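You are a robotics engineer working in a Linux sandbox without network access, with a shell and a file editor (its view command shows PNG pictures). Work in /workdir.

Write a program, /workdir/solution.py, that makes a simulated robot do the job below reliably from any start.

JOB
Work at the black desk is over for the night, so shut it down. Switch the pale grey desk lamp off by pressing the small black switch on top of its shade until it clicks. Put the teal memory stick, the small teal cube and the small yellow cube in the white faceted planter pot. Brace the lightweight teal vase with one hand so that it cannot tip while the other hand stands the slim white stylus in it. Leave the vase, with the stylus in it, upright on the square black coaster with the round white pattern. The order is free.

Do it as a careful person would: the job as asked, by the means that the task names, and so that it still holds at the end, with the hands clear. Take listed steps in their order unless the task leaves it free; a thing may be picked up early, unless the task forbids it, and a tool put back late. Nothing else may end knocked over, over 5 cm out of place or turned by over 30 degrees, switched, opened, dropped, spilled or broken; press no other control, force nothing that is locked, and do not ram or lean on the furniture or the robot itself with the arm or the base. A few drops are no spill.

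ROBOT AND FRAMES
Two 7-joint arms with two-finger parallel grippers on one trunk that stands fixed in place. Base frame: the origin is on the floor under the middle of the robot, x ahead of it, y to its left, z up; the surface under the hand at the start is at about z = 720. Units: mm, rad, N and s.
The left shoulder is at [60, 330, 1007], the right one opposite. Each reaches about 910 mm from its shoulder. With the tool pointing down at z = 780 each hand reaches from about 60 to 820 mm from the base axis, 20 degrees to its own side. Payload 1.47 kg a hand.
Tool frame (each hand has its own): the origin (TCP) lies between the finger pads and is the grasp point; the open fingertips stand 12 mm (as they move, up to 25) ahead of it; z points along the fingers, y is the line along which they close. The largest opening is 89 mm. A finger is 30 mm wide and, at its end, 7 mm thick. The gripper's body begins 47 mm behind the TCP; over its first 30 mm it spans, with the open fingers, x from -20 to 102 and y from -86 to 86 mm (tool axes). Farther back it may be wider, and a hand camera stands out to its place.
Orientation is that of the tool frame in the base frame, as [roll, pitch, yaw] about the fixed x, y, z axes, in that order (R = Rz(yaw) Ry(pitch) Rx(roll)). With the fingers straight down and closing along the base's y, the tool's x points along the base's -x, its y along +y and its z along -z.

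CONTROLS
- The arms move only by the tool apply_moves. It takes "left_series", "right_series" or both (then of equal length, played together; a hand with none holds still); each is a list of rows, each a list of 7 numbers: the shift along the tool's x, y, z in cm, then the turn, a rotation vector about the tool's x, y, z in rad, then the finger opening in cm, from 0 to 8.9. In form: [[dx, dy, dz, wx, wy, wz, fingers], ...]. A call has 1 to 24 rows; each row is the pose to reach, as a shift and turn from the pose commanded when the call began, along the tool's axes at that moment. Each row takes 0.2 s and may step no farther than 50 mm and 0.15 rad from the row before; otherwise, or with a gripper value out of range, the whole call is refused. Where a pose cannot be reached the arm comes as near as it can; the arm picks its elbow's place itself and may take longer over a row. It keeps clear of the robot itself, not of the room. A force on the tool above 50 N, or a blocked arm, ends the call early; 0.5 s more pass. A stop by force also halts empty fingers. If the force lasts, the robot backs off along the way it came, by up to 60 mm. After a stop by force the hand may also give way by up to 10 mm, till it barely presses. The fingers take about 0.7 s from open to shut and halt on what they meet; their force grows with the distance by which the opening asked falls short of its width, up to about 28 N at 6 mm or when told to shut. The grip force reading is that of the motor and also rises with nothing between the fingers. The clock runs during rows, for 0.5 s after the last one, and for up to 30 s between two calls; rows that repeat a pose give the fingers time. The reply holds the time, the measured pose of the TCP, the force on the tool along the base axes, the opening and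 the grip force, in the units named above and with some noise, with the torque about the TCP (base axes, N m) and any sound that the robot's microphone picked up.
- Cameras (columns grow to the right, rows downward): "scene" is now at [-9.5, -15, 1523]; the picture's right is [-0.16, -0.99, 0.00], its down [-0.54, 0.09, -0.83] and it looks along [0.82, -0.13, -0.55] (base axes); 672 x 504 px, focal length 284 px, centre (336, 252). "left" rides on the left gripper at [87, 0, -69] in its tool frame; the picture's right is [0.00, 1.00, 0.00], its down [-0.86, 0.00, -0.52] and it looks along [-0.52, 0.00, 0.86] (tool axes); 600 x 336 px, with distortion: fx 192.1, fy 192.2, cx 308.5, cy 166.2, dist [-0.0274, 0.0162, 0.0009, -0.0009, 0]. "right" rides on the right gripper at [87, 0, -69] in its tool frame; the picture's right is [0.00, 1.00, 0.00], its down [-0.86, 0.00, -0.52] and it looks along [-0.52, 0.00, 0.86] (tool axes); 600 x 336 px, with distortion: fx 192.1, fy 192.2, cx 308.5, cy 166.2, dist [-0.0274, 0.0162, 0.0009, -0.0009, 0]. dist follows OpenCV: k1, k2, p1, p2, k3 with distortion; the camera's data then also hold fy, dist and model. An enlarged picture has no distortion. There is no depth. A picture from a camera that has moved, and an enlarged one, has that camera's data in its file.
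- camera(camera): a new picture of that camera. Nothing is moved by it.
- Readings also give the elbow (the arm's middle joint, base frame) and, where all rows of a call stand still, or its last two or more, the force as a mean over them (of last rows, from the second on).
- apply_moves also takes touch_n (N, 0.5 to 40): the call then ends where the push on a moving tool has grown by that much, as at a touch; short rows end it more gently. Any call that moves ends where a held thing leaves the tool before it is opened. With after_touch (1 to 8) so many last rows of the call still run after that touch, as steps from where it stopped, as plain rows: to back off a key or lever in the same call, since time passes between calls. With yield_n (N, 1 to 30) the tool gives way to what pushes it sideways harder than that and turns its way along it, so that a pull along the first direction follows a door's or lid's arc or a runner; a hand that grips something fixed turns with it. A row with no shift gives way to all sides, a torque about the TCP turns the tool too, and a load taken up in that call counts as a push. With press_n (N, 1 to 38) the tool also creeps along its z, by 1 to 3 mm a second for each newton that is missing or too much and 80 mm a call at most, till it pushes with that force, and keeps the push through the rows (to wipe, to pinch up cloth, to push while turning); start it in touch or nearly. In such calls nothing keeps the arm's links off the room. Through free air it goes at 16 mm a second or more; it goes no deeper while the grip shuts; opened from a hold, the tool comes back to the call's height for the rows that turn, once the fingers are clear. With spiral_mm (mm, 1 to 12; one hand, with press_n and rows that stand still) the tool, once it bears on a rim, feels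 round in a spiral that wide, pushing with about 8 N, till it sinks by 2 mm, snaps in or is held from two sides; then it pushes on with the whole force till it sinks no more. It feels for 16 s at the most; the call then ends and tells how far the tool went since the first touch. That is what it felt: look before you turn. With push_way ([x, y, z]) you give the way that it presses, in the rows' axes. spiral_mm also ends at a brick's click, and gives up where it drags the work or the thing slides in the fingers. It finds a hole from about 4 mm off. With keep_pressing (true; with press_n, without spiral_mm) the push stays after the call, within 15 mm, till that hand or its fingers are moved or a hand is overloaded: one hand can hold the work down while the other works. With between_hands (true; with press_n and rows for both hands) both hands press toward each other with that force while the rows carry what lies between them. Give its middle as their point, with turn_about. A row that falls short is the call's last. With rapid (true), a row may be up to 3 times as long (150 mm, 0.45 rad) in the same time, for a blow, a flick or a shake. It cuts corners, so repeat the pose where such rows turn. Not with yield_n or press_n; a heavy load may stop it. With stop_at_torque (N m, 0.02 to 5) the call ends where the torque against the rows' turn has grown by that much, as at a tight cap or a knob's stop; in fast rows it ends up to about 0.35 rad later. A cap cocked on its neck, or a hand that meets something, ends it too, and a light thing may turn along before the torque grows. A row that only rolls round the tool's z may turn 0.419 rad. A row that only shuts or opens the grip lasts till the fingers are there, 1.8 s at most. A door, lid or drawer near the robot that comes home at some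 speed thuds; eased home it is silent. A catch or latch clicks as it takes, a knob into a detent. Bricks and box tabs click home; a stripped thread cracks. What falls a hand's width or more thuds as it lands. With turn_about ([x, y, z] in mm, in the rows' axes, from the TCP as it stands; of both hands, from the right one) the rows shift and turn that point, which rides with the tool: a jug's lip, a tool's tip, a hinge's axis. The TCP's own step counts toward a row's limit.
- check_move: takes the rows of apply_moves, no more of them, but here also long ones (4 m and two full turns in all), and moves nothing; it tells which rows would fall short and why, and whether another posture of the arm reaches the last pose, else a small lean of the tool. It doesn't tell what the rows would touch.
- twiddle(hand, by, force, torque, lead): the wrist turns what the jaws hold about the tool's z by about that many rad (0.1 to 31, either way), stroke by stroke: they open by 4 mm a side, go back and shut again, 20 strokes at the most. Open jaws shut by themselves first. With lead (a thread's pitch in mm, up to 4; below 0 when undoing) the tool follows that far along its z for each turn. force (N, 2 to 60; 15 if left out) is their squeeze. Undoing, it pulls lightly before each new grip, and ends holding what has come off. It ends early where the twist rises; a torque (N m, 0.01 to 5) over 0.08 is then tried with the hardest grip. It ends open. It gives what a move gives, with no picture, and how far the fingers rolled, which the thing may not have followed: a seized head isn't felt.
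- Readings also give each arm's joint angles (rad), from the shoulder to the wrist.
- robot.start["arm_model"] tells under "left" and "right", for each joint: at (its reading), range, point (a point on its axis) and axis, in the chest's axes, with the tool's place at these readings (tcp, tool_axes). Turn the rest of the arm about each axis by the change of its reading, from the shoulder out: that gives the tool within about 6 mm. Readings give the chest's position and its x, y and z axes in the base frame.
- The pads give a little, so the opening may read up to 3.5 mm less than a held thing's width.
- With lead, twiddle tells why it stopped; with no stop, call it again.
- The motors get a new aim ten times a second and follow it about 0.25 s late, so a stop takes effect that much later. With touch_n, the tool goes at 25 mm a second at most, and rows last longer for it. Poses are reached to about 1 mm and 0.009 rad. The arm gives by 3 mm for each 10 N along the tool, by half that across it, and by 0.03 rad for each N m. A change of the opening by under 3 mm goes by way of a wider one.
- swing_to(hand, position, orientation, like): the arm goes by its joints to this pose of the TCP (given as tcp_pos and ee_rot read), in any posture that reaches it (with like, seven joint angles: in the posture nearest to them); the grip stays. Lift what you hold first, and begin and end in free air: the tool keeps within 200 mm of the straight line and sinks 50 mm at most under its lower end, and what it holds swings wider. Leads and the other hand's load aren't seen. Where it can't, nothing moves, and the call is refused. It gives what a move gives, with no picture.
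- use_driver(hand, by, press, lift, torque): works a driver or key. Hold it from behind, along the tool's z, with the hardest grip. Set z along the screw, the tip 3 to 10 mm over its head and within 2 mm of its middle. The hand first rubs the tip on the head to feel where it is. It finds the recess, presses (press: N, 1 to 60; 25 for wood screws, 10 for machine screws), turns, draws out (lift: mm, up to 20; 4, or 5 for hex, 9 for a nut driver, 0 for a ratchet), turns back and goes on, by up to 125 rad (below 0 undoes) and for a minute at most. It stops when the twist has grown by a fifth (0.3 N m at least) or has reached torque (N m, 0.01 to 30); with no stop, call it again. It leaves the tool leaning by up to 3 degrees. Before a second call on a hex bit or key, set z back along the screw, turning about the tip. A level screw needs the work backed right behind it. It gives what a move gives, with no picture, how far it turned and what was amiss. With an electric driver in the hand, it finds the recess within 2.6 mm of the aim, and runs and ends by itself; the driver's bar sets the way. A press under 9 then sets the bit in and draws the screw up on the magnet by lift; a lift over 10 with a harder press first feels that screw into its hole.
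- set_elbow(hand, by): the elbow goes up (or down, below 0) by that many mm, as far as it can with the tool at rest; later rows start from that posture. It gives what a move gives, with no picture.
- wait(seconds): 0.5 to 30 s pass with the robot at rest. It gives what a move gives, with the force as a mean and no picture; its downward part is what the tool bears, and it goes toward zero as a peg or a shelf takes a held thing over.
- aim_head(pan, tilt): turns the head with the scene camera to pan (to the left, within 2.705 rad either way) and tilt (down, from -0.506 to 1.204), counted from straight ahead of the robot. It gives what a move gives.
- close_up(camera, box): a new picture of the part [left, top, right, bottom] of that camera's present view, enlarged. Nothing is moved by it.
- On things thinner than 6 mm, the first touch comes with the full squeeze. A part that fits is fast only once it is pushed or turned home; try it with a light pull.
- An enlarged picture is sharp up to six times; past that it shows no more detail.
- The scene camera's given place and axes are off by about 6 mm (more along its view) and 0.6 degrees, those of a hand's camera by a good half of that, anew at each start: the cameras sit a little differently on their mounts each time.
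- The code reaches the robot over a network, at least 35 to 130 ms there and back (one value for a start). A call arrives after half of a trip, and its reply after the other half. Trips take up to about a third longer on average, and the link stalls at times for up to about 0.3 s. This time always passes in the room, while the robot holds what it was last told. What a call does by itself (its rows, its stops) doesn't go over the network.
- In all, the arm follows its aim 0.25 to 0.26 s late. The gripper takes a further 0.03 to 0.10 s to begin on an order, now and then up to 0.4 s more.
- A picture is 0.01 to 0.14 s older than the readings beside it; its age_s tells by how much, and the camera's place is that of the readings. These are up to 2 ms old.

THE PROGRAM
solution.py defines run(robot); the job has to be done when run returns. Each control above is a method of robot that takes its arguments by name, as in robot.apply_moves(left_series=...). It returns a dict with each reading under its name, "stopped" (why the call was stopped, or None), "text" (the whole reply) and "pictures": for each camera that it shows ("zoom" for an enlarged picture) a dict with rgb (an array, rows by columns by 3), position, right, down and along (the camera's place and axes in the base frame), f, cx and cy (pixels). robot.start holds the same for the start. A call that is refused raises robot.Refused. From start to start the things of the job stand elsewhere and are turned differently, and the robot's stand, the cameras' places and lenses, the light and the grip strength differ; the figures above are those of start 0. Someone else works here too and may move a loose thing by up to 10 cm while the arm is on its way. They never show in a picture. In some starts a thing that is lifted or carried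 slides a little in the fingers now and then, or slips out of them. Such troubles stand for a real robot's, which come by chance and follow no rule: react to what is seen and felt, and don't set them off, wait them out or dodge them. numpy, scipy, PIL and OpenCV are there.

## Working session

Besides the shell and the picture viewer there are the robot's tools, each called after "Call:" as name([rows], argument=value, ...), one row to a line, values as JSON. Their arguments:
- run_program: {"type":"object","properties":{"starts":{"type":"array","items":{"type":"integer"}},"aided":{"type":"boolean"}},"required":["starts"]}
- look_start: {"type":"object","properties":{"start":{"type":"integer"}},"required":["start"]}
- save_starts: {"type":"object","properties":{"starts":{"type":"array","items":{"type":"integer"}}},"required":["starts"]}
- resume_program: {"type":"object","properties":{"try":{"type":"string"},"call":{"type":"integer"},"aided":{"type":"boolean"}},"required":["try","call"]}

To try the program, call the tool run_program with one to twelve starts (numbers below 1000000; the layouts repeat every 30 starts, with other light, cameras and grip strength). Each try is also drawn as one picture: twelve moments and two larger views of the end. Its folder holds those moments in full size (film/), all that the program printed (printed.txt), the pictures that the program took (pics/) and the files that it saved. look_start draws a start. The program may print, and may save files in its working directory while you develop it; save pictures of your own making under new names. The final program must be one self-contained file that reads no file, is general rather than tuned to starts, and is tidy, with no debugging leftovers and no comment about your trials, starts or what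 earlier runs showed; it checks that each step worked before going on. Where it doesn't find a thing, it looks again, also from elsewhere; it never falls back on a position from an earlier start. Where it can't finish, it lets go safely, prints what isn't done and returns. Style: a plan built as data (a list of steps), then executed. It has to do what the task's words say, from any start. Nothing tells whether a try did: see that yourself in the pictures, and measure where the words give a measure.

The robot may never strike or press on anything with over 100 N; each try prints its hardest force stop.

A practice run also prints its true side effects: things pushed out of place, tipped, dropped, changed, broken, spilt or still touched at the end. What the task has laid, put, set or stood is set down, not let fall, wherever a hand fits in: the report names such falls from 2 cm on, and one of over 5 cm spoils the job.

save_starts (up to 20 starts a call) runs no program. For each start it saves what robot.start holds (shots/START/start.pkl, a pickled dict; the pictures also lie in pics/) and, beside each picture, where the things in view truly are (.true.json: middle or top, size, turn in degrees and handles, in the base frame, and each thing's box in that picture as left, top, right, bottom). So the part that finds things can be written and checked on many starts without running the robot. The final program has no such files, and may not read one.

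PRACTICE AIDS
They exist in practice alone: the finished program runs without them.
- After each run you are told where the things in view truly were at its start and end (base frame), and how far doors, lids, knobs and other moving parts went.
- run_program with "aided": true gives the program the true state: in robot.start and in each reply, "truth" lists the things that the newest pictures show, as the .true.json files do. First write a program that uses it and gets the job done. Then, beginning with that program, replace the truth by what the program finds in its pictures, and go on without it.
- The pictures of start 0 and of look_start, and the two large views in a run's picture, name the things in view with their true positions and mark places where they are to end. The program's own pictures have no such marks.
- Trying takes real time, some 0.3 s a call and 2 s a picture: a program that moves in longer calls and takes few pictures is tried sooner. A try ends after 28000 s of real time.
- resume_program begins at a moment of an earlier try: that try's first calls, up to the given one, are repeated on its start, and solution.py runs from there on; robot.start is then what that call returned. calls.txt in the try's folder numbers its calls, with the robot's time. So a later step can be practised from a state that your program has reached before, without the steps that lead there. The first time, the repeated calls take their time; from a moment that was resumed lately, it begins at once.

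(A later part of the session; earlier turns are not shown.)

View /tmp/m.png

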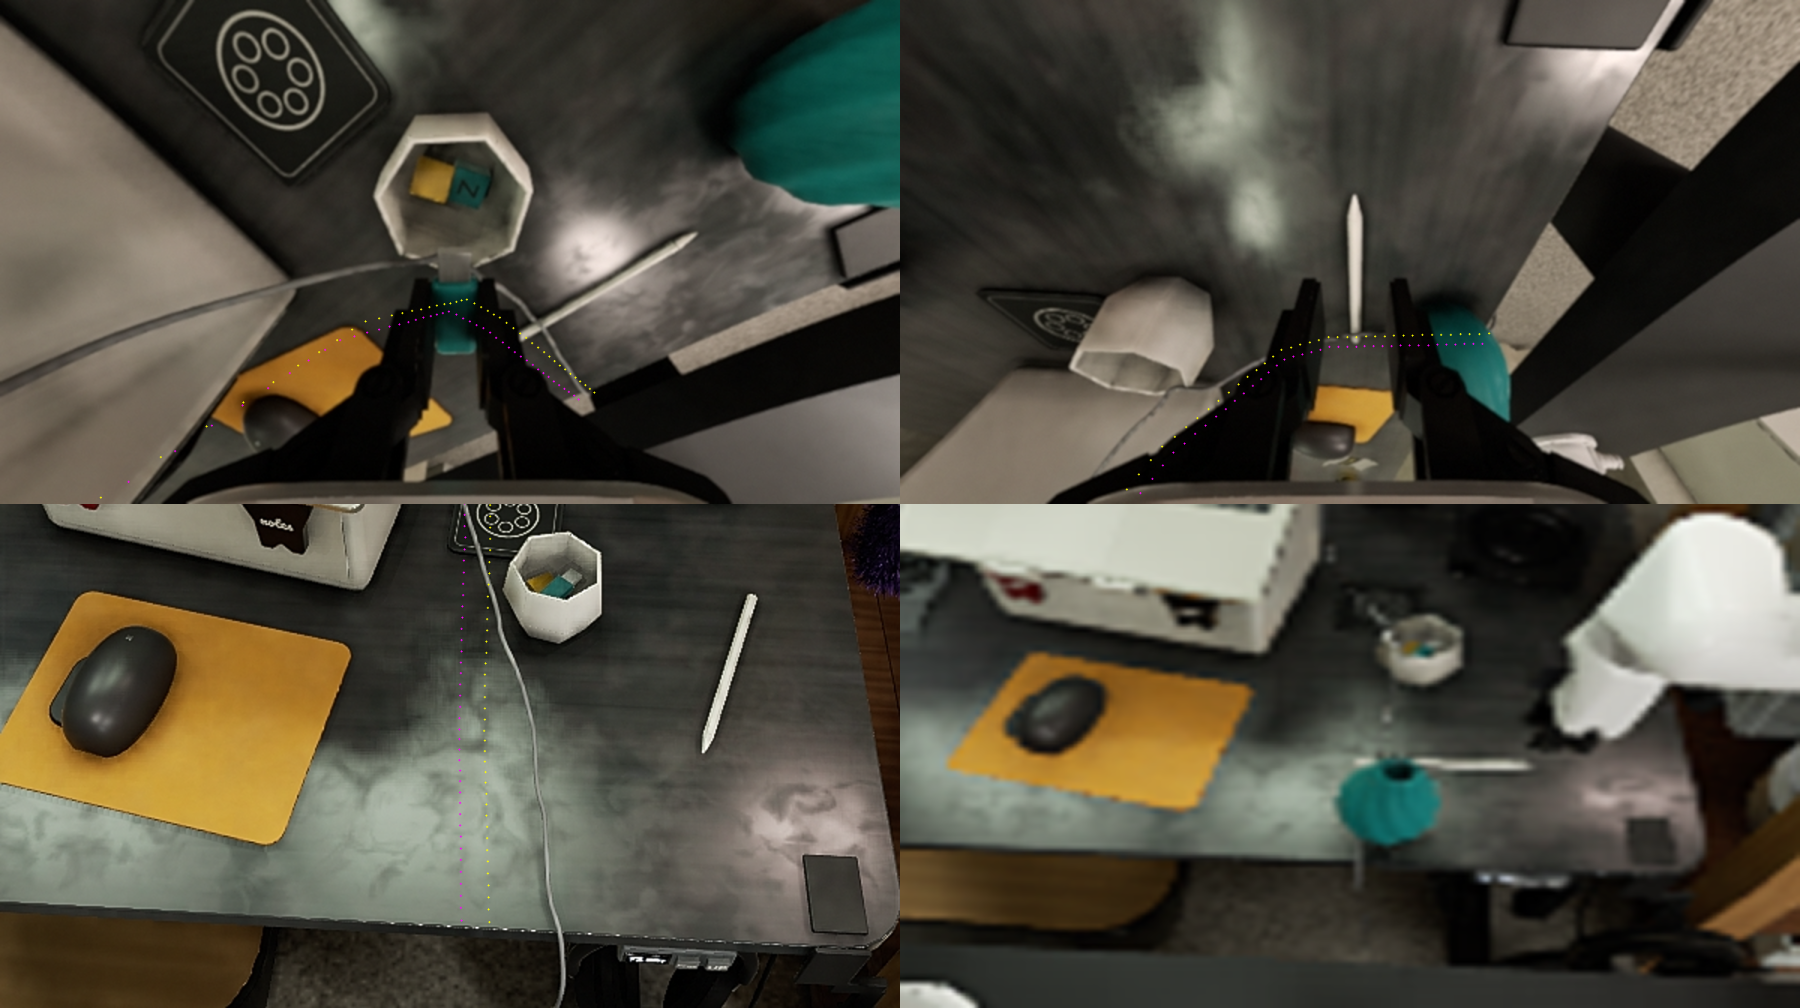

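```bash
cd /workdir; wc -l src/*; cat src/10_geometry.py src/20_arm.py src/25_route.py
```

```text
   157 src/10_geometry.py
   223 src/20_arm.py
   118 src/25_route.py
    74 src/30_room.py
    79 src/40_view.py
   225 src/45_finding.py
   128 src/50_body.py
   259 src/55_watcher.py
   640 src/60_skills.py
    50 src/70_plan.py
  1953 total
"""Shuts the black desk down for the night.

The lamp is switched off, the memory stick and both cubes go into the planter, the stylus is stood in the vase while
the left hand braces that, and the vase is left on the coaster. Everything is found in the pictures by fitting its
outline, and the arms are routed round a model of the furniture. PLAN, at the end, lists the steps.
Units are mm and rad; poses are 4 x 4 matrices in the base frame.
"""
import contextlib
import copy
import itertools
import math
import operator
from collections import namedtuple
from math import radians

import cv2
import numpy as np
from scipy import ndimage, optimize, spatial
from scipy.spatial.transform import Rotation

UP = np.array([0.0, 0.0, 1.0])
DESK_Z = 720.0
RANDOM = np.random.default_rng(0)


class Setback(Exception):
    """One go at a step did not work; the step may be tried again."""


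class NoRoom(Setback):
    """The arm cannot get to where it is wanted."""


# ---------------------------------------------------------------- geometry

def unit(v):
    v = np.asarray(v, float)
    return v / np.linalg.norm(v, axis=-1, keepdims=True)


def heading(angle):
    return np.array([math.cos(angle), math.sin(angle), 0.0])


def about(axis, angle):
    return Rotation.from_rotvec(np.asarray(axis, float) * angle).as_matrix()


def pose(rotation, position):
    result = np.eye(4)
    result[:3, :3], result[:3, 3] = rotation, position
    return result


def shifted(start, by):
    return pose(start[:3, :3], start[:3, 3] + by)


def carry(frame, points):
    return np.asarray(points, float) @ frame[:3, :3].T + frame[:3, 3]


def at_height(point, z):
    return np.array([point[0], point[1], z], float)


def at_level(tool, z):
    return pose(tool[:3, :3], at_height(tool[:3, 3], z))


def apart(a, b):
    """Distance in plan."""
    return math.hypot(a[0] - b[0], a[1] - b[1])


def tool_axes(facing, lean=0.0):
    """Fingers down, tool x along the heading `facing`; then the fingers lean towards that heading.

    A positive lean lifts the hand camera, a negative one puts it underneath."""
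    x = heading(facing) * math.cos(lean) + UP * math.sin(lean)
    z = heading(facing) * math.sin(lean) - UP * math.cos(lean)
    return np.column_stack([x, np.cross(z, x), z])


def grasp(point, facing, lean, ahead=0.0):
    """The tool pose that has the point so far ahead of its TCP."""
    axes = tool_axes(facing, lean)
    return pose(axes, point - ahead * axes[:, 2])


def backed(tool, by):
    return shifted(tool, -by * tool[:3, 2])


def wrapped(angle, period=2 * math.pi):
    return (angle + period / 2) % period - period / 2


def blend(a, b, shares):
    """Poses on the straight way from a to b."""
    turn = Rotation.from_matrix(a[:3, :3].T @ b[:3, :3]).as_rotvec()
    return [pose(a[:3, :3] @ about(turn, s), a[:3, 3] + s * (b[:3, 3] - a[:3, 3])) for s in shares]


def span(a, b):
    """Distance and angle between two poses."""
    return np.linalg.norm(b[:3, 3] - a[:3, 3]), Rotation.from_matrix(a[:3, :3].T @ b[:3, :3]).magnitude()


def beads(radius, *corners):
    """Balls (x, y, z, r) strung along a polyline."""
    points = [corners[0]]
    for a, b in zip(corners, corners[1:]):
        points += list(np.linspace(a, b, math.ceil(math.dist(a, b) / (1.2 * radius)) + 1)[1:])
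    return np.column_stack([points, np.full(len(points), float(radius))])


class Solid:
    """A box, or with round_=True a cylinder about its own z, given by its middle and half sizes."""

    def __init__(self, middle, half, rotation=np.eye(3), round_=False):
        self.middle, self.half = np.array(middle, float), np.array(half, float)
        self.rotation, self.round = rotation, round_

    def moved(self, frame):
        return Solid(carry(frame, self.middle), self.half, frame[:3, :3] @ self.rotation, self.round)

    def grown(self, by):
        return Solid(self.middle, self.half + by, self.rotation, self.round)

    def distance(self, points):
        local = np.abs((points - self.middle.astype(points.dtype)) @ self.rotation.astype(points.dtype))
        x, y, z = local[..., 0], local[..., 1], local[..., 2]
        over = [np.hypot(x, y) - self.half[0]] if self.round else [x - self.half[0], y - self.half[1]]
        over.append(z - self.half[2])
        return np.sqrt(sum(np.maximum(o, 0) ** 2 for o in over)) + np.minimum(np.maximum.reduce(over), 0)


def block(x, y, z, yaw=0.0, pitch=0.0):
    """A box from its ranges, then turned about its middle (degrees)."""
    ranges = np.array([x, y, z], float)
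    rotation = Rotation.from_euler("yz", [pitch, yaw], degrees=True).as_matrix()
    return Solid(ranges.mean(1), np.ptp(ranges, axis=1) / 2, rotation)


def rod(a, b, radius):
    a, b = np.array(a, float), np.array(b, float)
    rotation = Rotation.align_vectors([b - a], [UP])[0].as_matrix()
    return Solid((a + b) / 2, (radius, radius, math.dist(a, b) / 2), rotation, round_=True)


def gap_to(solids, points):
    """Distance from each point to the nearest of the solids."""
    gaps = np.full(points.shape[:-1], 999.0, points.dtype)
    for solid in solids:
        gaps = np.minimum(gaps, solid.distance(points))
    return gaps


# ---------------------------------------------------------------- the robot's body

# Balls round each link of the upright right arm, from its shoulder; the left arm is the mirror image.
LINK_BALLS = [
    beads(56, (0, 0, -230), (0, 0, -110)),
    beads(58, (0, 0, -60), (0, 0, 0), (0, 40, 0)),
    beads(56, (0, 80, 0), (0, 75, 115), (0, 0, 130), (0, 0, 190)),
    beads(54, (20, 0, 240), (52, 15, 293), (52, -35, 293)),
    beads(53, (52, -78, 293), (-25, -72, 352), (-25, 0, 352), (-25, 0, 470)),
    beads(46, (-25, 0, 520), (-25, -55, 575), (-25, -55, 635)),
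    beads(49, (-62, 3, 670), (-25, 13, 638), (-98, 0, 636), (-98, 0, 700)),
]
# In the tool frame: the gripper's body, the camera with its stalk, the box opposite that, and the plug at the wrist.
HAND_BALLS = np.vstack([
    beads(43, (0, 0, -135), (0, 0, -112)),
    beads(31, (0, -22, -85), (0, 22, -85)),
    beads(21, (0, -32, -63), (0, 32, -63)),
    beads(14, (42, 0, -122), (72, 0, -98)),
    beads(24, (92, -7, -78), (92, 7, -78)),
    [(-42, y, z, 17) for y in (-8, 8) for z in (-107, -90)],
    [(0, y, -163, 12) for y in (-44, 44)],
])
TRUNK = [block((-135, 175), (-450, 450), (600, 745)), rod((-75, 0, 740), (-75, 0, 1450), 50),
         rod((-50, 0, 1430), (-50, 0, 1620), 100)]
WIDE_OPEN, LEAST_GAP = 89.0, 2.0
Option = namedtuple("Option", "cost index postures")
cost_of = operator.attrgetter("cost")


def tip_reach(opening):
    """How far the fingertips stand ahead of the TCP; they swing forward as they close."""
    return -29.5 + math.sqrt(54.8 ** 2 - max(opening / 2 - 8.5, 0) ** 2)


def finger_balls(opening):
    """Balls round both fingers and their links, in the tool frame."""
    half, tip = opening / 2, tip_reach(opening)
    one = [(x, half + 3.5, tip - back, 4) for x in (-11, 0, 11) for back in (4, 18)]
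    one += [(0, half + 6, tip - 17, 8), (0, half + 3, tip - 34, 12), (0, half + 10, tip - 52, 13),
            (0, half + 26, tip - 64, 12), (0, half + 37, tip - 74, 12)]
    return np.vstack([one, np.array(one) * (1, -1, 1, 1)])


class Arm:
    """Kinematics of one arm, on whole batches of postures."""

    def __init__(self, hand, start):
        model = start["arm_model"][hand]
        chest = pose(np.array(start["chest axes"], float).T, start["chest position"])
        self.points = carry(chest, model["point"])
        self.axes = unit(np.array(model["axis"]) @ chest[:3, :3].T)
        self.cross = np.array([np.cross(np.eye(3), axis) for axis in self.axes])
        self.home = np.array(model["at"])
        self.low, self.high = np.array(model["range"]).T
        self.tool = chest @ pose(Rotation.from_matrix(np.array(model["tool_axes"]).T).as_matrix(), model["tcp"])
        self.shoulder = self.points[0]
        mirror = np.array([1, 1 if hand == "right" else -1, 1])
        upright = self.frames(np.zeros((1, 7)))[0]
        self.link_points = [carry(np.linalg.inv(frame), balls[:, :3] * mirror + self.shoulder)
                            for frame, balls in zip(upright, LINK_BALLS)]
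        self.link_radii = np.concatenate([balls[:, 3] for balls in LINK_BALLS])
        self.link_of = np.concatenate([np.full(len(balls), k) for k, balls in enumerate(LINK_BALLS)])

    def frames(self, q):
        """How the base and each link have moved from the home posture: (n, 8, 4, 4)."""
        angle = (q - self.home)[:, :, None, None]
        turn = np.eye(3) + np.sin(angle) * self.cross + (1 - np.cos(angle)) * (self.cross @ self.cross)
        joint = np.tile(np.eye(4), (len(q), 8, 1, 1))
        joint[:, 1:, :3, :3] = turn
        joint[:, 1:, :3, 3] = self.points - (turn @ self.points[:, :, None])[..., 0]
        for k in range(2, 8):
            joint[:, k] = joint[:, k - 1] @ joint[:, k]
        return joint

    def tool_poses(self, q):
        return self.frames(q)[:, 7] @ self.tool

    def jacobian(self, frames):
        """The tool's shift (in units of 300 mm) and turn for each joint: (n, 7, 6)."""
        tcp = (frames[:, 7] @ self.tool)[:, None, :3, 3]
        axes = (frames[:, :7, :3, :3] @ self.axes[:, :, None])[..., 0]
        points = (frames[:, :7, :3, :3] @ self.points[:, :, None])[..., 0] + frames[:, :7, :3, 3]
        return np.concatenate([np.cross(axes, tcp - points) / 300, axes], axis=2)

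    def solve(self, q, goals, rounds):
        """Least joint motion from q towards the goal poses, as the arm itself goes. Gives q and 'reached'."""
        for _ in range(rounds):
            frames = self.frames(q)
            tool = frames[:, 7] @ self.tool
            shift = (goals[..., :3, 3] - tool[:, :3, 3]) / 300
            turn = Rotation.from_matrix(goals[..., :3, :3] @ tool[:, :3, :3].transpose(0, 2, 1)).as_rotvec()
            error = np.hstack([shift, turn])
            jacobian = self.jacobian(frames)
            damped = jacobian.transpose(0, 2, 1) @ jacobian + 1e-3 * np.eye(6)
            step = (jacobian @ np.linalg.solve(damped, error[..., None]))[..., 0]
            step /= np.maximum(np.abs(step).max(1, keepdims=True) / 0.5, 1)
            q = np.clip(q + step, self.low + 0.02, self.high - 0.02)
        return q, np.abs(error).max(1) < 0.004

    def swivels(self, q, side):
        """The postures, 0.1 rad apart, through which the elbow swings to one side with the tool at rest."""
        goal, way, direction = self.tool_poses(q[None]), [q], None
        for _ in range(16):
            null = np.linalg.svd(self.jacobian(self.frames(way[-1][None]))[0].T)[2][-1]
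            direction = null * (side * np.sign(null[0] + 1e-9) if direction is None else np.sign(null @ direction))
            after, reached = self.solve(way[-1][None] + 0.1 * direction / np.abs(direction).max(), goal, 3)
            if not reached[0]:
                break
            way.append(after[0])
        return np.array(way)

    def balls(self, q, opening, load=None):
        """Middles (n, m, 3) and radii of the balls round links, hand, fingers and load, in this order."""
        frames = self.frames(q)
        on_tool = np.vstack([HAND_BALLS, finger_balls(opening)] + ([] if load is None else [load]))
        groups = self.link_points + [carry(self.tool, on_tool[:, :3])]
        middles = [points @ frames[:, k, :3, :3].transpose(0, 2, 1) + frames[:, k, None, :3, 3]
                   for k, points in enumerate(groups)]
        return np.concatenate(middles, axis=1).astype(np.float32), np.concatenate([self.link_radii, on_tool[:, 3]])


def ball_gaps(a, a_radii, b, b_radii):
    """Smallest gap between two sets of balls, for each posture of the batch."""
    square = (a * a).sum(-1)[..., :, None] + (b * b).sum(-1)[..., None, :] - 2 * a @ np.swapaxes(b, -1, -2)
    gaps = np.sqrt(np.maximum(square, 0)) - (a_radii[:, None] + b_radii).astype(np.float32)
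    return gaps.min(axis=(-1, -2))


def softened(gap, give):
    """The gap to something that gives way by so much: better kept, but a bar only beyond that."""
    return LEAST_GAP + 12 + np.maximum(gap, gap * 12 / give)


def tightness(gap, strain=0.0):
    return 8 * (1 - np.minimum(gap, 30) / 30) ** 2 + 4 * strain


def effort(a, b):
    """The cost of going from one posture to another."""
    return np.abs(a - b) @ (0.3, 0.5, 0.3, 0.3, 0.2, 0.2, 0.12)


class Space:
    """What one arm, with its fingers and load as given, has to keep clear of."""

    def __init__(self, arm, opening, load, desk, solids, other_balls, soft, give):
        self.arm, self.opening, self.load = arm, opening, load
        self.desk, self.solids, self.other_balls, self.soft, self.give = desk, solids, other_balls, soft, give

    def clearance(self, q):
        return self.gaps(q, False)[0]

    def gaps(self, q, on_desk):
        """For each posture the smallest gap, and that to the soft things alone.

        With on_desk, fingers and load may come right down to the desk."""
        middles, radii = self.arm.balls(q, self.opening, self.load)
        link = np.concatenate([self.arm.link_of, np.full(len(radii) - len(self.arm.link_of), 7)])
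        fingers = len(self.arm.link_of) + len(HAND_BALLS)
        gaps = self.desk.distance(middles) - radii
        if on_desk:
            gaps[:, fingers:] = np.where(gaps[:, fingers:] > -4, 99, gaps[:, fingers:])
        moving = link > 1
        points, gaps = middles[:, moving], gaps[:, moving]
        soft = (gap_to(self.soft, points) - radii[moving]).min(1)
        least = np.minimum(np.minimum(gaps, gap_to(self.solids, points) - radii[moving]).min(1), softened(soft, self.give))
        for near, far in ((link <= 2, link >= 5), ((link == 3) | (link == 4), link == 7)):
            least = np.minimum(least, ball_gaps(middles[:, near], radii[near], middles[:, far], radii[far]))
        return np.minimum(least, ball_gaps(points, radii[moving], *self.other_balls)), soft

    def excuse(self, q):
        """Trims the margin of whatever the arm already stands too near to at this posture."""
        middles, radii = self.arm.balls(q[None], self.opening, self.load)
        moving = np.count_nonzero(self.arm.link_of <= 1)
        gaps = [(solid.distance(middles[0]) - radii)[moving:].min() for solid in self.solids]
        self.solids = [solid.grown(min(gap - 3, 0)) for solid, gap in zip(self.solids, gaps)]
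        return self

    def rate(self, q, ways, on_desk=True, leap=0.7):
        """Follows tool ways (n, steps, 4, 4) from postures q. Gives the least gap, the strain and the postures.

        A way fails where a joint would have to turn by more than `leap` in one step, or where the hand goes so far
        across the desk in touch with something soft that it may drag that along."""
        (gap, soft), strain = self.gaps(q, on_desk), self.strain(q)
        postures, dragged = np.repeat(q[:, None], ways.shape[1], axis=1), np.zeros(len(q))
        across = np.abs(np.diff((ways[..., :3, 3] - 80 * ways[..., :3, 2]) @ self.desk.rotation[:, 1], axis=1))
        for k in range(1, ways.shape[1]):
            live = np.flatnonzero(gap > -10)
            if not len(live):
                break
            before = postures[live, k - 1]
            after, reached = self.arm.solve(before, ways[live, k], 4)
            least, near = self.gaps(after, on_desk)
            in_touch = np.clip((8 - np.minimum(soft[live], near)) / (np.abs(soft[live] - near) + 0.01), 0, 1)
            dragged[live] = (dragged[live] + across[live, k - 1] * in_touch) * (in_touch > 0)
            smooth = reached & (np.abs(after - before).max(1) < leap) & (dragged[live] < 2.5 * self.give)
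            gap[live], soft[live] = np.where(smooth, np.minimum(gap[live], least), -99), near
            strain[live] = np.maximum(strain[live], self.strain(after) + dragged[live] / 50)
            postures[live, k:] = after[:, None]
        return gap, strain, postures

    def strain(self, q):
        """Grows near the joints' limits and as the elbow comes straight."""
        room = np.minimum(q - self.arm.low, self.arm.high - q)
        return (np.maximum(1 - room / 0.35, 0) ** 2).sum(1) + np.maximum(1 - q[:, 3] / 0.7, 0) ** 2

    def rank(self, now, ways, costs=0.0):
        """Rates tool ways (n, steps, 4, 4), each from several postures; gives the options that work, best first."""
        ways, tries = np.array(ways), int(np.clip(800 // len(ways), 6, 60))
        index = np.repeat(np.arange(len(ways)), tries)
        seeds = RANDOM.uniform(self.arm.low, self.arm.high, (len(index), 7)) * (0.7, 0.5, 0.5, 1, 0.8, 0.8, 1)
        seeds[::tries] = now
        for k in (1, 2):
            seeds[k::tries, :6] = now[:6]
        first, reached = self.arm.solve(seeds, ways[index, 0], 25)
        index, first = index[reached], first[reached]
        if not len(index):
            return []
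        gap, strain, postures = self.rate(first, ways[index])
        cost = (np.zeros(len(ways)) + costs)[index] + tightness(gap, strain)
        return [Option(cost[k], index[k], postures[k]) for k in np.argsort(cost) if gap[k] >= LEAST_GAP]


# ---------------------------------------------------------------- finding a way

# A leg leads from one posture to another along a string of tool poses, or by a swing of the elbow (no poses).
Leg = namedtuple("Leg", "begin poses posture")
Route = namedtuple("Route", "cost posture legs index", defaults=[None])
NO_ROUTE = Route(math.inf, None, ())
ONLY_SHIFTS = pose(np.eye(3), np.ones(3)) - np.eye(4)
SHARES = np.linspace(0, 1, 41)[:, None]


class Router:
    """Searches for a route through the space `free` to the start of one of the ways, to be followed in `work`."""

    def __init__(self, free, work, ways, costs, options):
        self.arm, self.free, self.work, self.ways, self.costs = free.arm, free, work, ways, costs
        self.goals = np.array([option.postures[0] for option in options])
        self.goal_costs = np.array([option.cost for option in options])
        self.goal_index = np.array([option.index for option in options])

    def search(self, now):
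        """Tries the direct route first, then grows a tree of detours. Gives the best route found."""
        stages = [Route(0.0, now, ())]
        ideal, best = self.hopes(stages).min(), self.finish(stages, 60)
        for slack in (2.5, 4.5, 8.0, math.inf, math.inf, math.inf):
            if best.cost < ideal + slack:
                break
            stages += self.swivels(stages) + self.branches(stages, 160)
            best = min(best, self.finish(stages, 360), key=cost_of)
        return best

    def hopes(self, stages):
        """What each stage (rows) would cost in all if it led straight on to each goal (columns)."""
        postures = np.array([stage.posture for stage in stages])
        so_far = np.array([stage.cost for stage in stages])
        return 0.6 * so_far[:, None] + effort(postures[:, None], self.goals) + self.goal_costs

    def draw(self, stages, count, spread):
        """Promising pairs of a stage and a goal, drawn by lot."""
        hopes = self.hopes(stages)
        odds = np.exp((hopes.min() - hopes) / spread).ravel()
        chosen, goals = np.divmod(RANDOM.choice(odds.size, count, p=odds / odds.sum()), len(self.goals))
        return [stages[k] for k in chosen], goals

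    def sweep(self, begin, end):
        """The tool's poses while the joints go evenly from each posture to its partner."""
        lines = begin[:, None] + SHARES * (end - begin)[:, None]
        return self.arm.tool_poses(lines.reshape(-1, 7)).reshape(len(begin), -1, 4, 4)

    def travel(self, begin, poses):
        """The cost of following each string of poses (infinite if it is not free), the last posture and its room."""
        gap, strain, postures = self.free.rate(begin, poses[:, ::2], on_desk=False)
        arrival, places = postures[:, -1], poses[:, :, :3, 3]
        room = self.free.clearance(arrival)
        ends = np.minimum(self.free.clearance(begin), room)
        cost = (effort(arrival, begin) + 3 * np.maximum(1 - gap / np.clip(ends, 5, 40), 0) ** 2 + 0.5 * strain
                + np.linalg.norm(np.diff(places, axis=1), axis=2).sum(1) / 1500)
        if self.free.load is not None:
            off_desk = self.free.desk.distance(places * (1, 1, 0) + UP * (DESK_Z - 60))
            cost += np.maximum(off_desk + 40, 0).mean(1) / 25 + (places[..., 2].max(1) - places[:, [0, -1], 2].max(1)) / 100
        cost[(gap < np.minimum(ends - 2, 12)) | (gap <= -10)] = np.inf
        return cost, arrival, room

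    def finish(self, stages, count):
        """The best of so many last legs: as the joints would go, or straight, or bowed."""
        chosen, goals = self.draw(stages, count, 0.8)
        begin, index = np.array([stage.posture for stage in chosen]), self.goal_index[goals]
        poses = self.sweep(begin, self.goals[goals])
        poses[:, -1] = self.ways[index, 0]
        places = poses[:, :, :3, 3]
        straight = places[:, :1] + SHARES * (places[:, -1:] - places[:, :1])
        bows = np.zeros((count, 1, 3))
        bows[1::3] = UP * RANDOM.uniform(10, 120, (len(bows[1::3]), 1, 1))
        bows[30:] += RANDOM.normal(0, 70, bows[30:].shape) * RANDOM.random((count - 30, 1, 1))
        places[0::3], places[1::3] = straight[0::3], straight[1::3]
        places += bows * (4 * SHARES * (1 - SHARES)) ** 0.7
        cost, arrival, room = self.travel(begin, poses)
        gap, strain, _ = self.work.rate(arrival, self.ways[index])
        gap = np.minimum(gap, room)
        cost += [stage.cost for stage in chosen] + self.costs[index] + np.where(gap < LEAST_GAP, np.inf, tightness(gap, strain))
        best = NO_ROUTE
        for k in np.argsort(cost)[:6]:
            if cost[k] + 0.3 < best.cost:
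                legs = chosen[k].legs + (Leg(begin[k], poses[k, 1:], arrival[k]),)
                best = min(best, Route(cost[k] + self.doubt(legs), arrival[k], legs, index[k]), key=cost_of)
        return best

    def doubt(self, legs):
        """What legs cost more where the elbow's course hangs on trifles; infinite if it may then meet something."""
        begin, poses, arrival = map(np.array, zip(*[leg for leg in legs if leg.poses is not None] * 6))
        nudged, _ = self.arm.solve(begin + RANDOM.normal(0, 0.04, begin.shape), self.arm.tool_poses(begin), 4)
        gap, _, postures = self.free.rate(nudged, poses + RANDOM.normal(0, 2, (len(poses), 1, 4, 4)) * ONLY_SHIFTS, False)
        least = np.minimum(np.minimum(self.free.clearance(nudged), self.free.clearance(arrival)), 12) - 10
        return math.inf if (gap < least).any() else 3 * max(np.abs(postures[:, -1] - arrival).max() - 0.15, 0)

    def branches(self, stages, count):
        """New stages in free air: some of the joints go part of the way to a goal, and all stray a little."""
        chosen, goals = self.draw(stages, count, 1.5)
        begin = np.array([stage.posture for stage in chosen])
        shares = np.clip(RANDOM.uniform(-0.5, 1.5, (count, 3)), 0, 1)[:, [0, 0, 0, 0, 1, 1, 2]]
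        end = begin + shares * (self.goals[goals] - begin) + RANDOM.normal(0, 0.3, begin.shape)
        poses = self.sweep(begin, np.clip(end, self.arm.low + 0.2, self.arm.high - 0.2))
        cost, arrival, room = self.travel(begin, poses)
        return [Route(stage.cost + cost[k] + 0.3, arrival[k], stage.legs + (Leg(begin[k], poses[k, 1:], arrival[k]),))
                for k, stage in enumerate(chosen) if np.isfinite(cost[k]) and room[k] > 20]

    def swivels(self, stages):
        """New stages that the elbow can swing to, in short swings and well clear of everything."""
        found = []
        for stage in {id(stage): stage for stage in self.draw(stages, 8, 1.0)[0]}.values():
            for side in (-1, 1):
                way, legs = self.arm.swivels(stage.posture, side), stage.legs
                gaps = np.minimum.accumulate(self.free.clearance(way))
                for posture in way[:max(0, np.count_nonzero(gaps >= np.clip(gaps[0] - 1, 12, 25)) - 1)][5::5]:
                    legs += (Leg(None, None, posture),)
                    found.append(Route(stage.cost + 0.6 + 0.25 * (len(legs) - len(stage.legs)), posture, legs))
        return found
```

```bash
cd /workdir; cat src/30_room.py src/40_view.py
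```

```text
# ---------------------------------------------------------------- the room

# The furniture, with some margin, in the desk's own frame: origin under its front right corner,
# x towards the wall, y to the left. Where that frame lies is measured from the pictures.
DESK_TOP = block((0, 800), (0, 1700), (600, DESK_Z))
FURNITURE = {
    "wall": block((790, 900), (-1500, 2000), (0, 2400)),
    "bench": block((25, 800), (-1600, -92), (0, 1075)),
    "things on the bench": block((70, 800), (-1600, -120), (1000, 1112)),
    "printer": block((190, 800), (-1600, -260), (1000, 1650)),
    "print head": block((400, 620), (-300, -100), (1230, 1650)),
    "jug": block((30, 300), (-700, -400), (1000, 1300)),
    "duster": rod((430, -55, 600), (430, -55, 1060), 60),
    "laptop": block((242, 504), (364, 738), (932, 966), yaw=-12, pitch=-25),
    "laptop stand": block((320, 560), (388, 696), (700, 925), yaw=-12),
    "laptop lid": block((458, 500), (340, 716), (990, 1265), yaw=-12),
    "monitor": block((400, 700), (680, 1400), (700, 1450)),
    "keyboard": block((290, 520), (780, 1400), (700, 765)),
    "mouse": rod((182, 606, 700), (182, 606, 772), 65),
    "speaker": block((433, 623), (52, 224), (700, 982), yaw=-12),
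    "modem": block((520, 760), (240, 340), (700, 1030), yaw=-12),
    "lamp shade": rod((545, 190, 1240), (497, 164, 1354), 100),
    "lamp cap": rod((497, 164, 1354), (466, 148, 1427), 45),
    "lamp arm": rod((520, 120, 1405), (780, 20, 1170), 35),
}
UNEVEN = [block((10, 80), (25, 70), (700, 728)), block((76, 266), (435, 680), (700, 723), yaw=-11)]
# The laptop's lead lies across the desk and then rises to the laptop; its true course is traced in the pictures.
LEAD_RADIUS, LEAD_GIVE = 2.0, 20.0
LEAD = beads(8, (0, 323, 722), (160, 335, 722), (205, 337, 735), (280, 338, 815), (352, 344, 958))[:, :3]
PAD_PLACE, PAD_YAW = np.array([171.0, 557.0, DESK_Z]), radians(-101.2)
WORK_AREA = np.array([(x, y, DESK_Z) for x in (-20, 260, 540) for y in (-10, 300, 610)])
WORK_MIDDLE = np.array([170.0, 230.0, DESK_Z])
SEARCH_POINTS = np.array([(x, y, DESK_Z) for x, y in ((330, 240), (120, 330), (120, 120), (330, 110), (100, 480))])
SWITCH_PLACE, SWITCH_AXIS = np.array([470.0, 148.0, 1423.0]), unit([0.36, 0.21, -0.91])
LAMPLIT_WALL, UNLIT_WALL = (np.array([(795, y, z) for y in range(-30, 400, 10) for z in range(low, low + 120, 10)])
                            for low in (1150, 1380))


# ---------------------------------------------------------------- the things of the job

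CUBE_EDGE, STYLUS_HALF, STYLUS_RADIUS = 22.0, 83.0, 4.5
PLANTER_HEIGHT, VASE_HEIGHT, COASTER_HEIGHT = 65.0, 120.0, 4.0
VASE_PROFILE = [(0, 30), (10, 36.5), (20, 41), (30, 44), (42, 45.5), (55, 44), (70, 40), (85, 34), (100, 27), (120, 19)]

# Each thing's own frame stands on the desk under its middle. `sides` is how often it repeats in one turn.
Kind = namedtuple("Kind", "sides solids")
KINDS = {
    "teal cube": Kind(4, [block((-11, 11), (-11, 11), (0, CUBE_EDGE))]),
    "yellow cube": Kind(4, [block((-11, 11), (-11, 11), (0, CUBE_EDGE))]),
    "memory stick": Kind(2, [block((-26.5, 26.5), (-9, 9), (0, 8))]),
    "stylus": Kind(2, [block((-STYLUS_HALF, STYLUS_HALF), (-STYLUS_RADIUS, STYLUS_RADIUS), (0, 2 * STYLUS_RADIUS))]),
    "planter": Kind(360, [rod((0, 0, 0), (0, 0, PLANTER_HEIGHT), 44)]),
    "vase": Kind(360, [rod((0, 0, 0), (0, 0, z), r) for z, r in ((70, 45), (95, 37), (VASE_HEIGHT, 27))]),
    "coaster": Kind(360, [block((-50, 50), (-50, 50), (0, COASTER_HEIGHT))]),
}
TALL = ("vase", "planter")
BULKY = (*TALL, "coaster")
STYLUS_IN_VASE = rod((0, 0, VASE_HEIGHT), (0, 0, 172), 22)


class Thing:
    def __init__(self, name, foot, yaw=0.0):
        self.name, self.foot, self.yaw = name, np.array(foot, float), yaw
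        self.frame = pose(about(UP, yaw), foot)

    def solids(self):
        return [solid.moved(self.frame) for solid in KINDS[self.name].solids]

    def change_since(self, before):
        """The least motion that brings the thing from where it was to where it is."""
        turn = wrapped(self.yaw - before.yaw, 2 * math.pi / KINDS[self.name].sides)
        return pose(about(UP, turn), self.foot) @ pose(np.eye(3), -before.foot)


# ---------------------------------------------------------------- pictures

# How strongly a pixel has each tint; a step of one is a clear difference.
TINTS = {
    "teal": lambda r, g, b: 7 * (np.minimum(g, b) - r) / (np.maximum(g, b) + 40),
    "yellow": lambda r, g, b: 7 * np.maximum(np.minimum(2 * g - r - b, 2 * (r - b)), 0) / (r + 40),
    "orange": lambda r, g, b: 6 * (r - b) / (r + 40),
    "white": lambda r, g, b: 4 * np.log(np.minimum(np.minimum(r, g), b) + 25),
    "light": lambda r, g, b: 4 * np.log((r + g + b) / 3 + 25),
    "black": lambda r, g, b: -6 * np.log((r + g + b) / 3 + 5),
}


class View:
    """A picture, freed of distortion, with its camera's data; `offset` corrects the camera's place."""

    def __init__(self, picture, offset=0.0):
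        self.rgb = np.asarray(picture["rgb"], np.float32)
        self.position = np.array(picture["position"], float) + offset
        self.axes = np.array([picture["right"], picture["down"], picture["along"]], float)
        self.focal = np.array([picture["f"], picture.get("fy", picture["f"])])
        self.centre = np.array([picture["cx"], picture["cy"]]) - 0.5
        self.size = np.array(self.rgb.shape[1::-1])
        self.shown = np.ones(self.rgb.shape[:2], np.float32)
        self.tints = {}
        if picture.get("dist") is not None:
            lens = np.array([[self.focal[0], 0, self.centre[0]], [0, self.focal[1], self.centre[1]], [0, 0, 1]])
            self.rgb, self.shown = (cv2.undistort(layer, lens, np.array(picture["dist"], float))
                                    for layer in (self.rgb, self.shown))

    def pixels(self, points):
        local = (np.asarray(points, float) - self.position) @ self.axes.T
        return local[..., :2] / np.maximum(local[..., 2:], 1) * self.focal + self.centre

    def ray(self, pixel):
        return unit(np.append((pixel - self.centre) / self.focal, 1) @ self.axes)

    def scale(self, point):
        """Pixels to the millimetre at a point."""
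        return self.focal[0] / max((point - self.position) @ self.axes[2], 30)

    def box(self, points):
        """The part of the picture that holds the points, as close_up takes it."""
        pixels = self.pixels(points)
        corners = np.clip([np.floor(pixels.min(0)), np.ceil(pixels.max(0))], 0, self.size)
        return [int(value) for value in corners.ravel()]

    def tint(self, name, blur=0.7):
        if (name, blur) not in self.tints:
            plain = TINTS[name](*np.moveaxis(cv2.GaussianBlur(self.rgb, (0, 0), 0.5), -1, 0))
            self.tints[name, blur] = cv2.GaussianBlur(plain, (0, 0), blur)
        return self.tints[name, blur]

    def read(self, layer, pixels):
        """A layer's values at these pixels; NaN where the picture does not show them."""
        where = np.clip(pixels, -9, 9999).reshape(-1, pixels.shape[-2], 2).astype(np.float32)
        values, shown = (cv2.remap(one, where, None, cv2.INTER_LINEAR) for one in (layer, self.shown))
        return np.where(shown > 0.99, values, np.nan).reshape(pixels.shape[:-1])

    def without(self, *clouds):
        """The same view, less what the hull of each cloud of points covers."""
        view = copy.copy(self)
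        view.shown = self.shown.copy()
        for cloud in clouds:
            hull = cv2.convexHull(np.clip(self.pixels(cloud), -9999, 9999).round().astype(np.int32))
            cv2.fillConvexPoly(view.shown, hull, 0.0)
        return view


def meeting_point(sightings):
    """Where two of the sight lines (origin, direction) meet at a fair angle, or None."""
    for (a, u), (b, v) in itertools.combinations(sightings[::-1], 2):
        if u @ v < math.cos(radians(18)):
            s, t = np.linalg.lstsq(np.column_stack([u, -v]), b - a, rcond=None)[0]
            if math.dist(a + s * u, b + t * v) < 4:
                return (a + s * u + b + t * v) / 2
    return None
```

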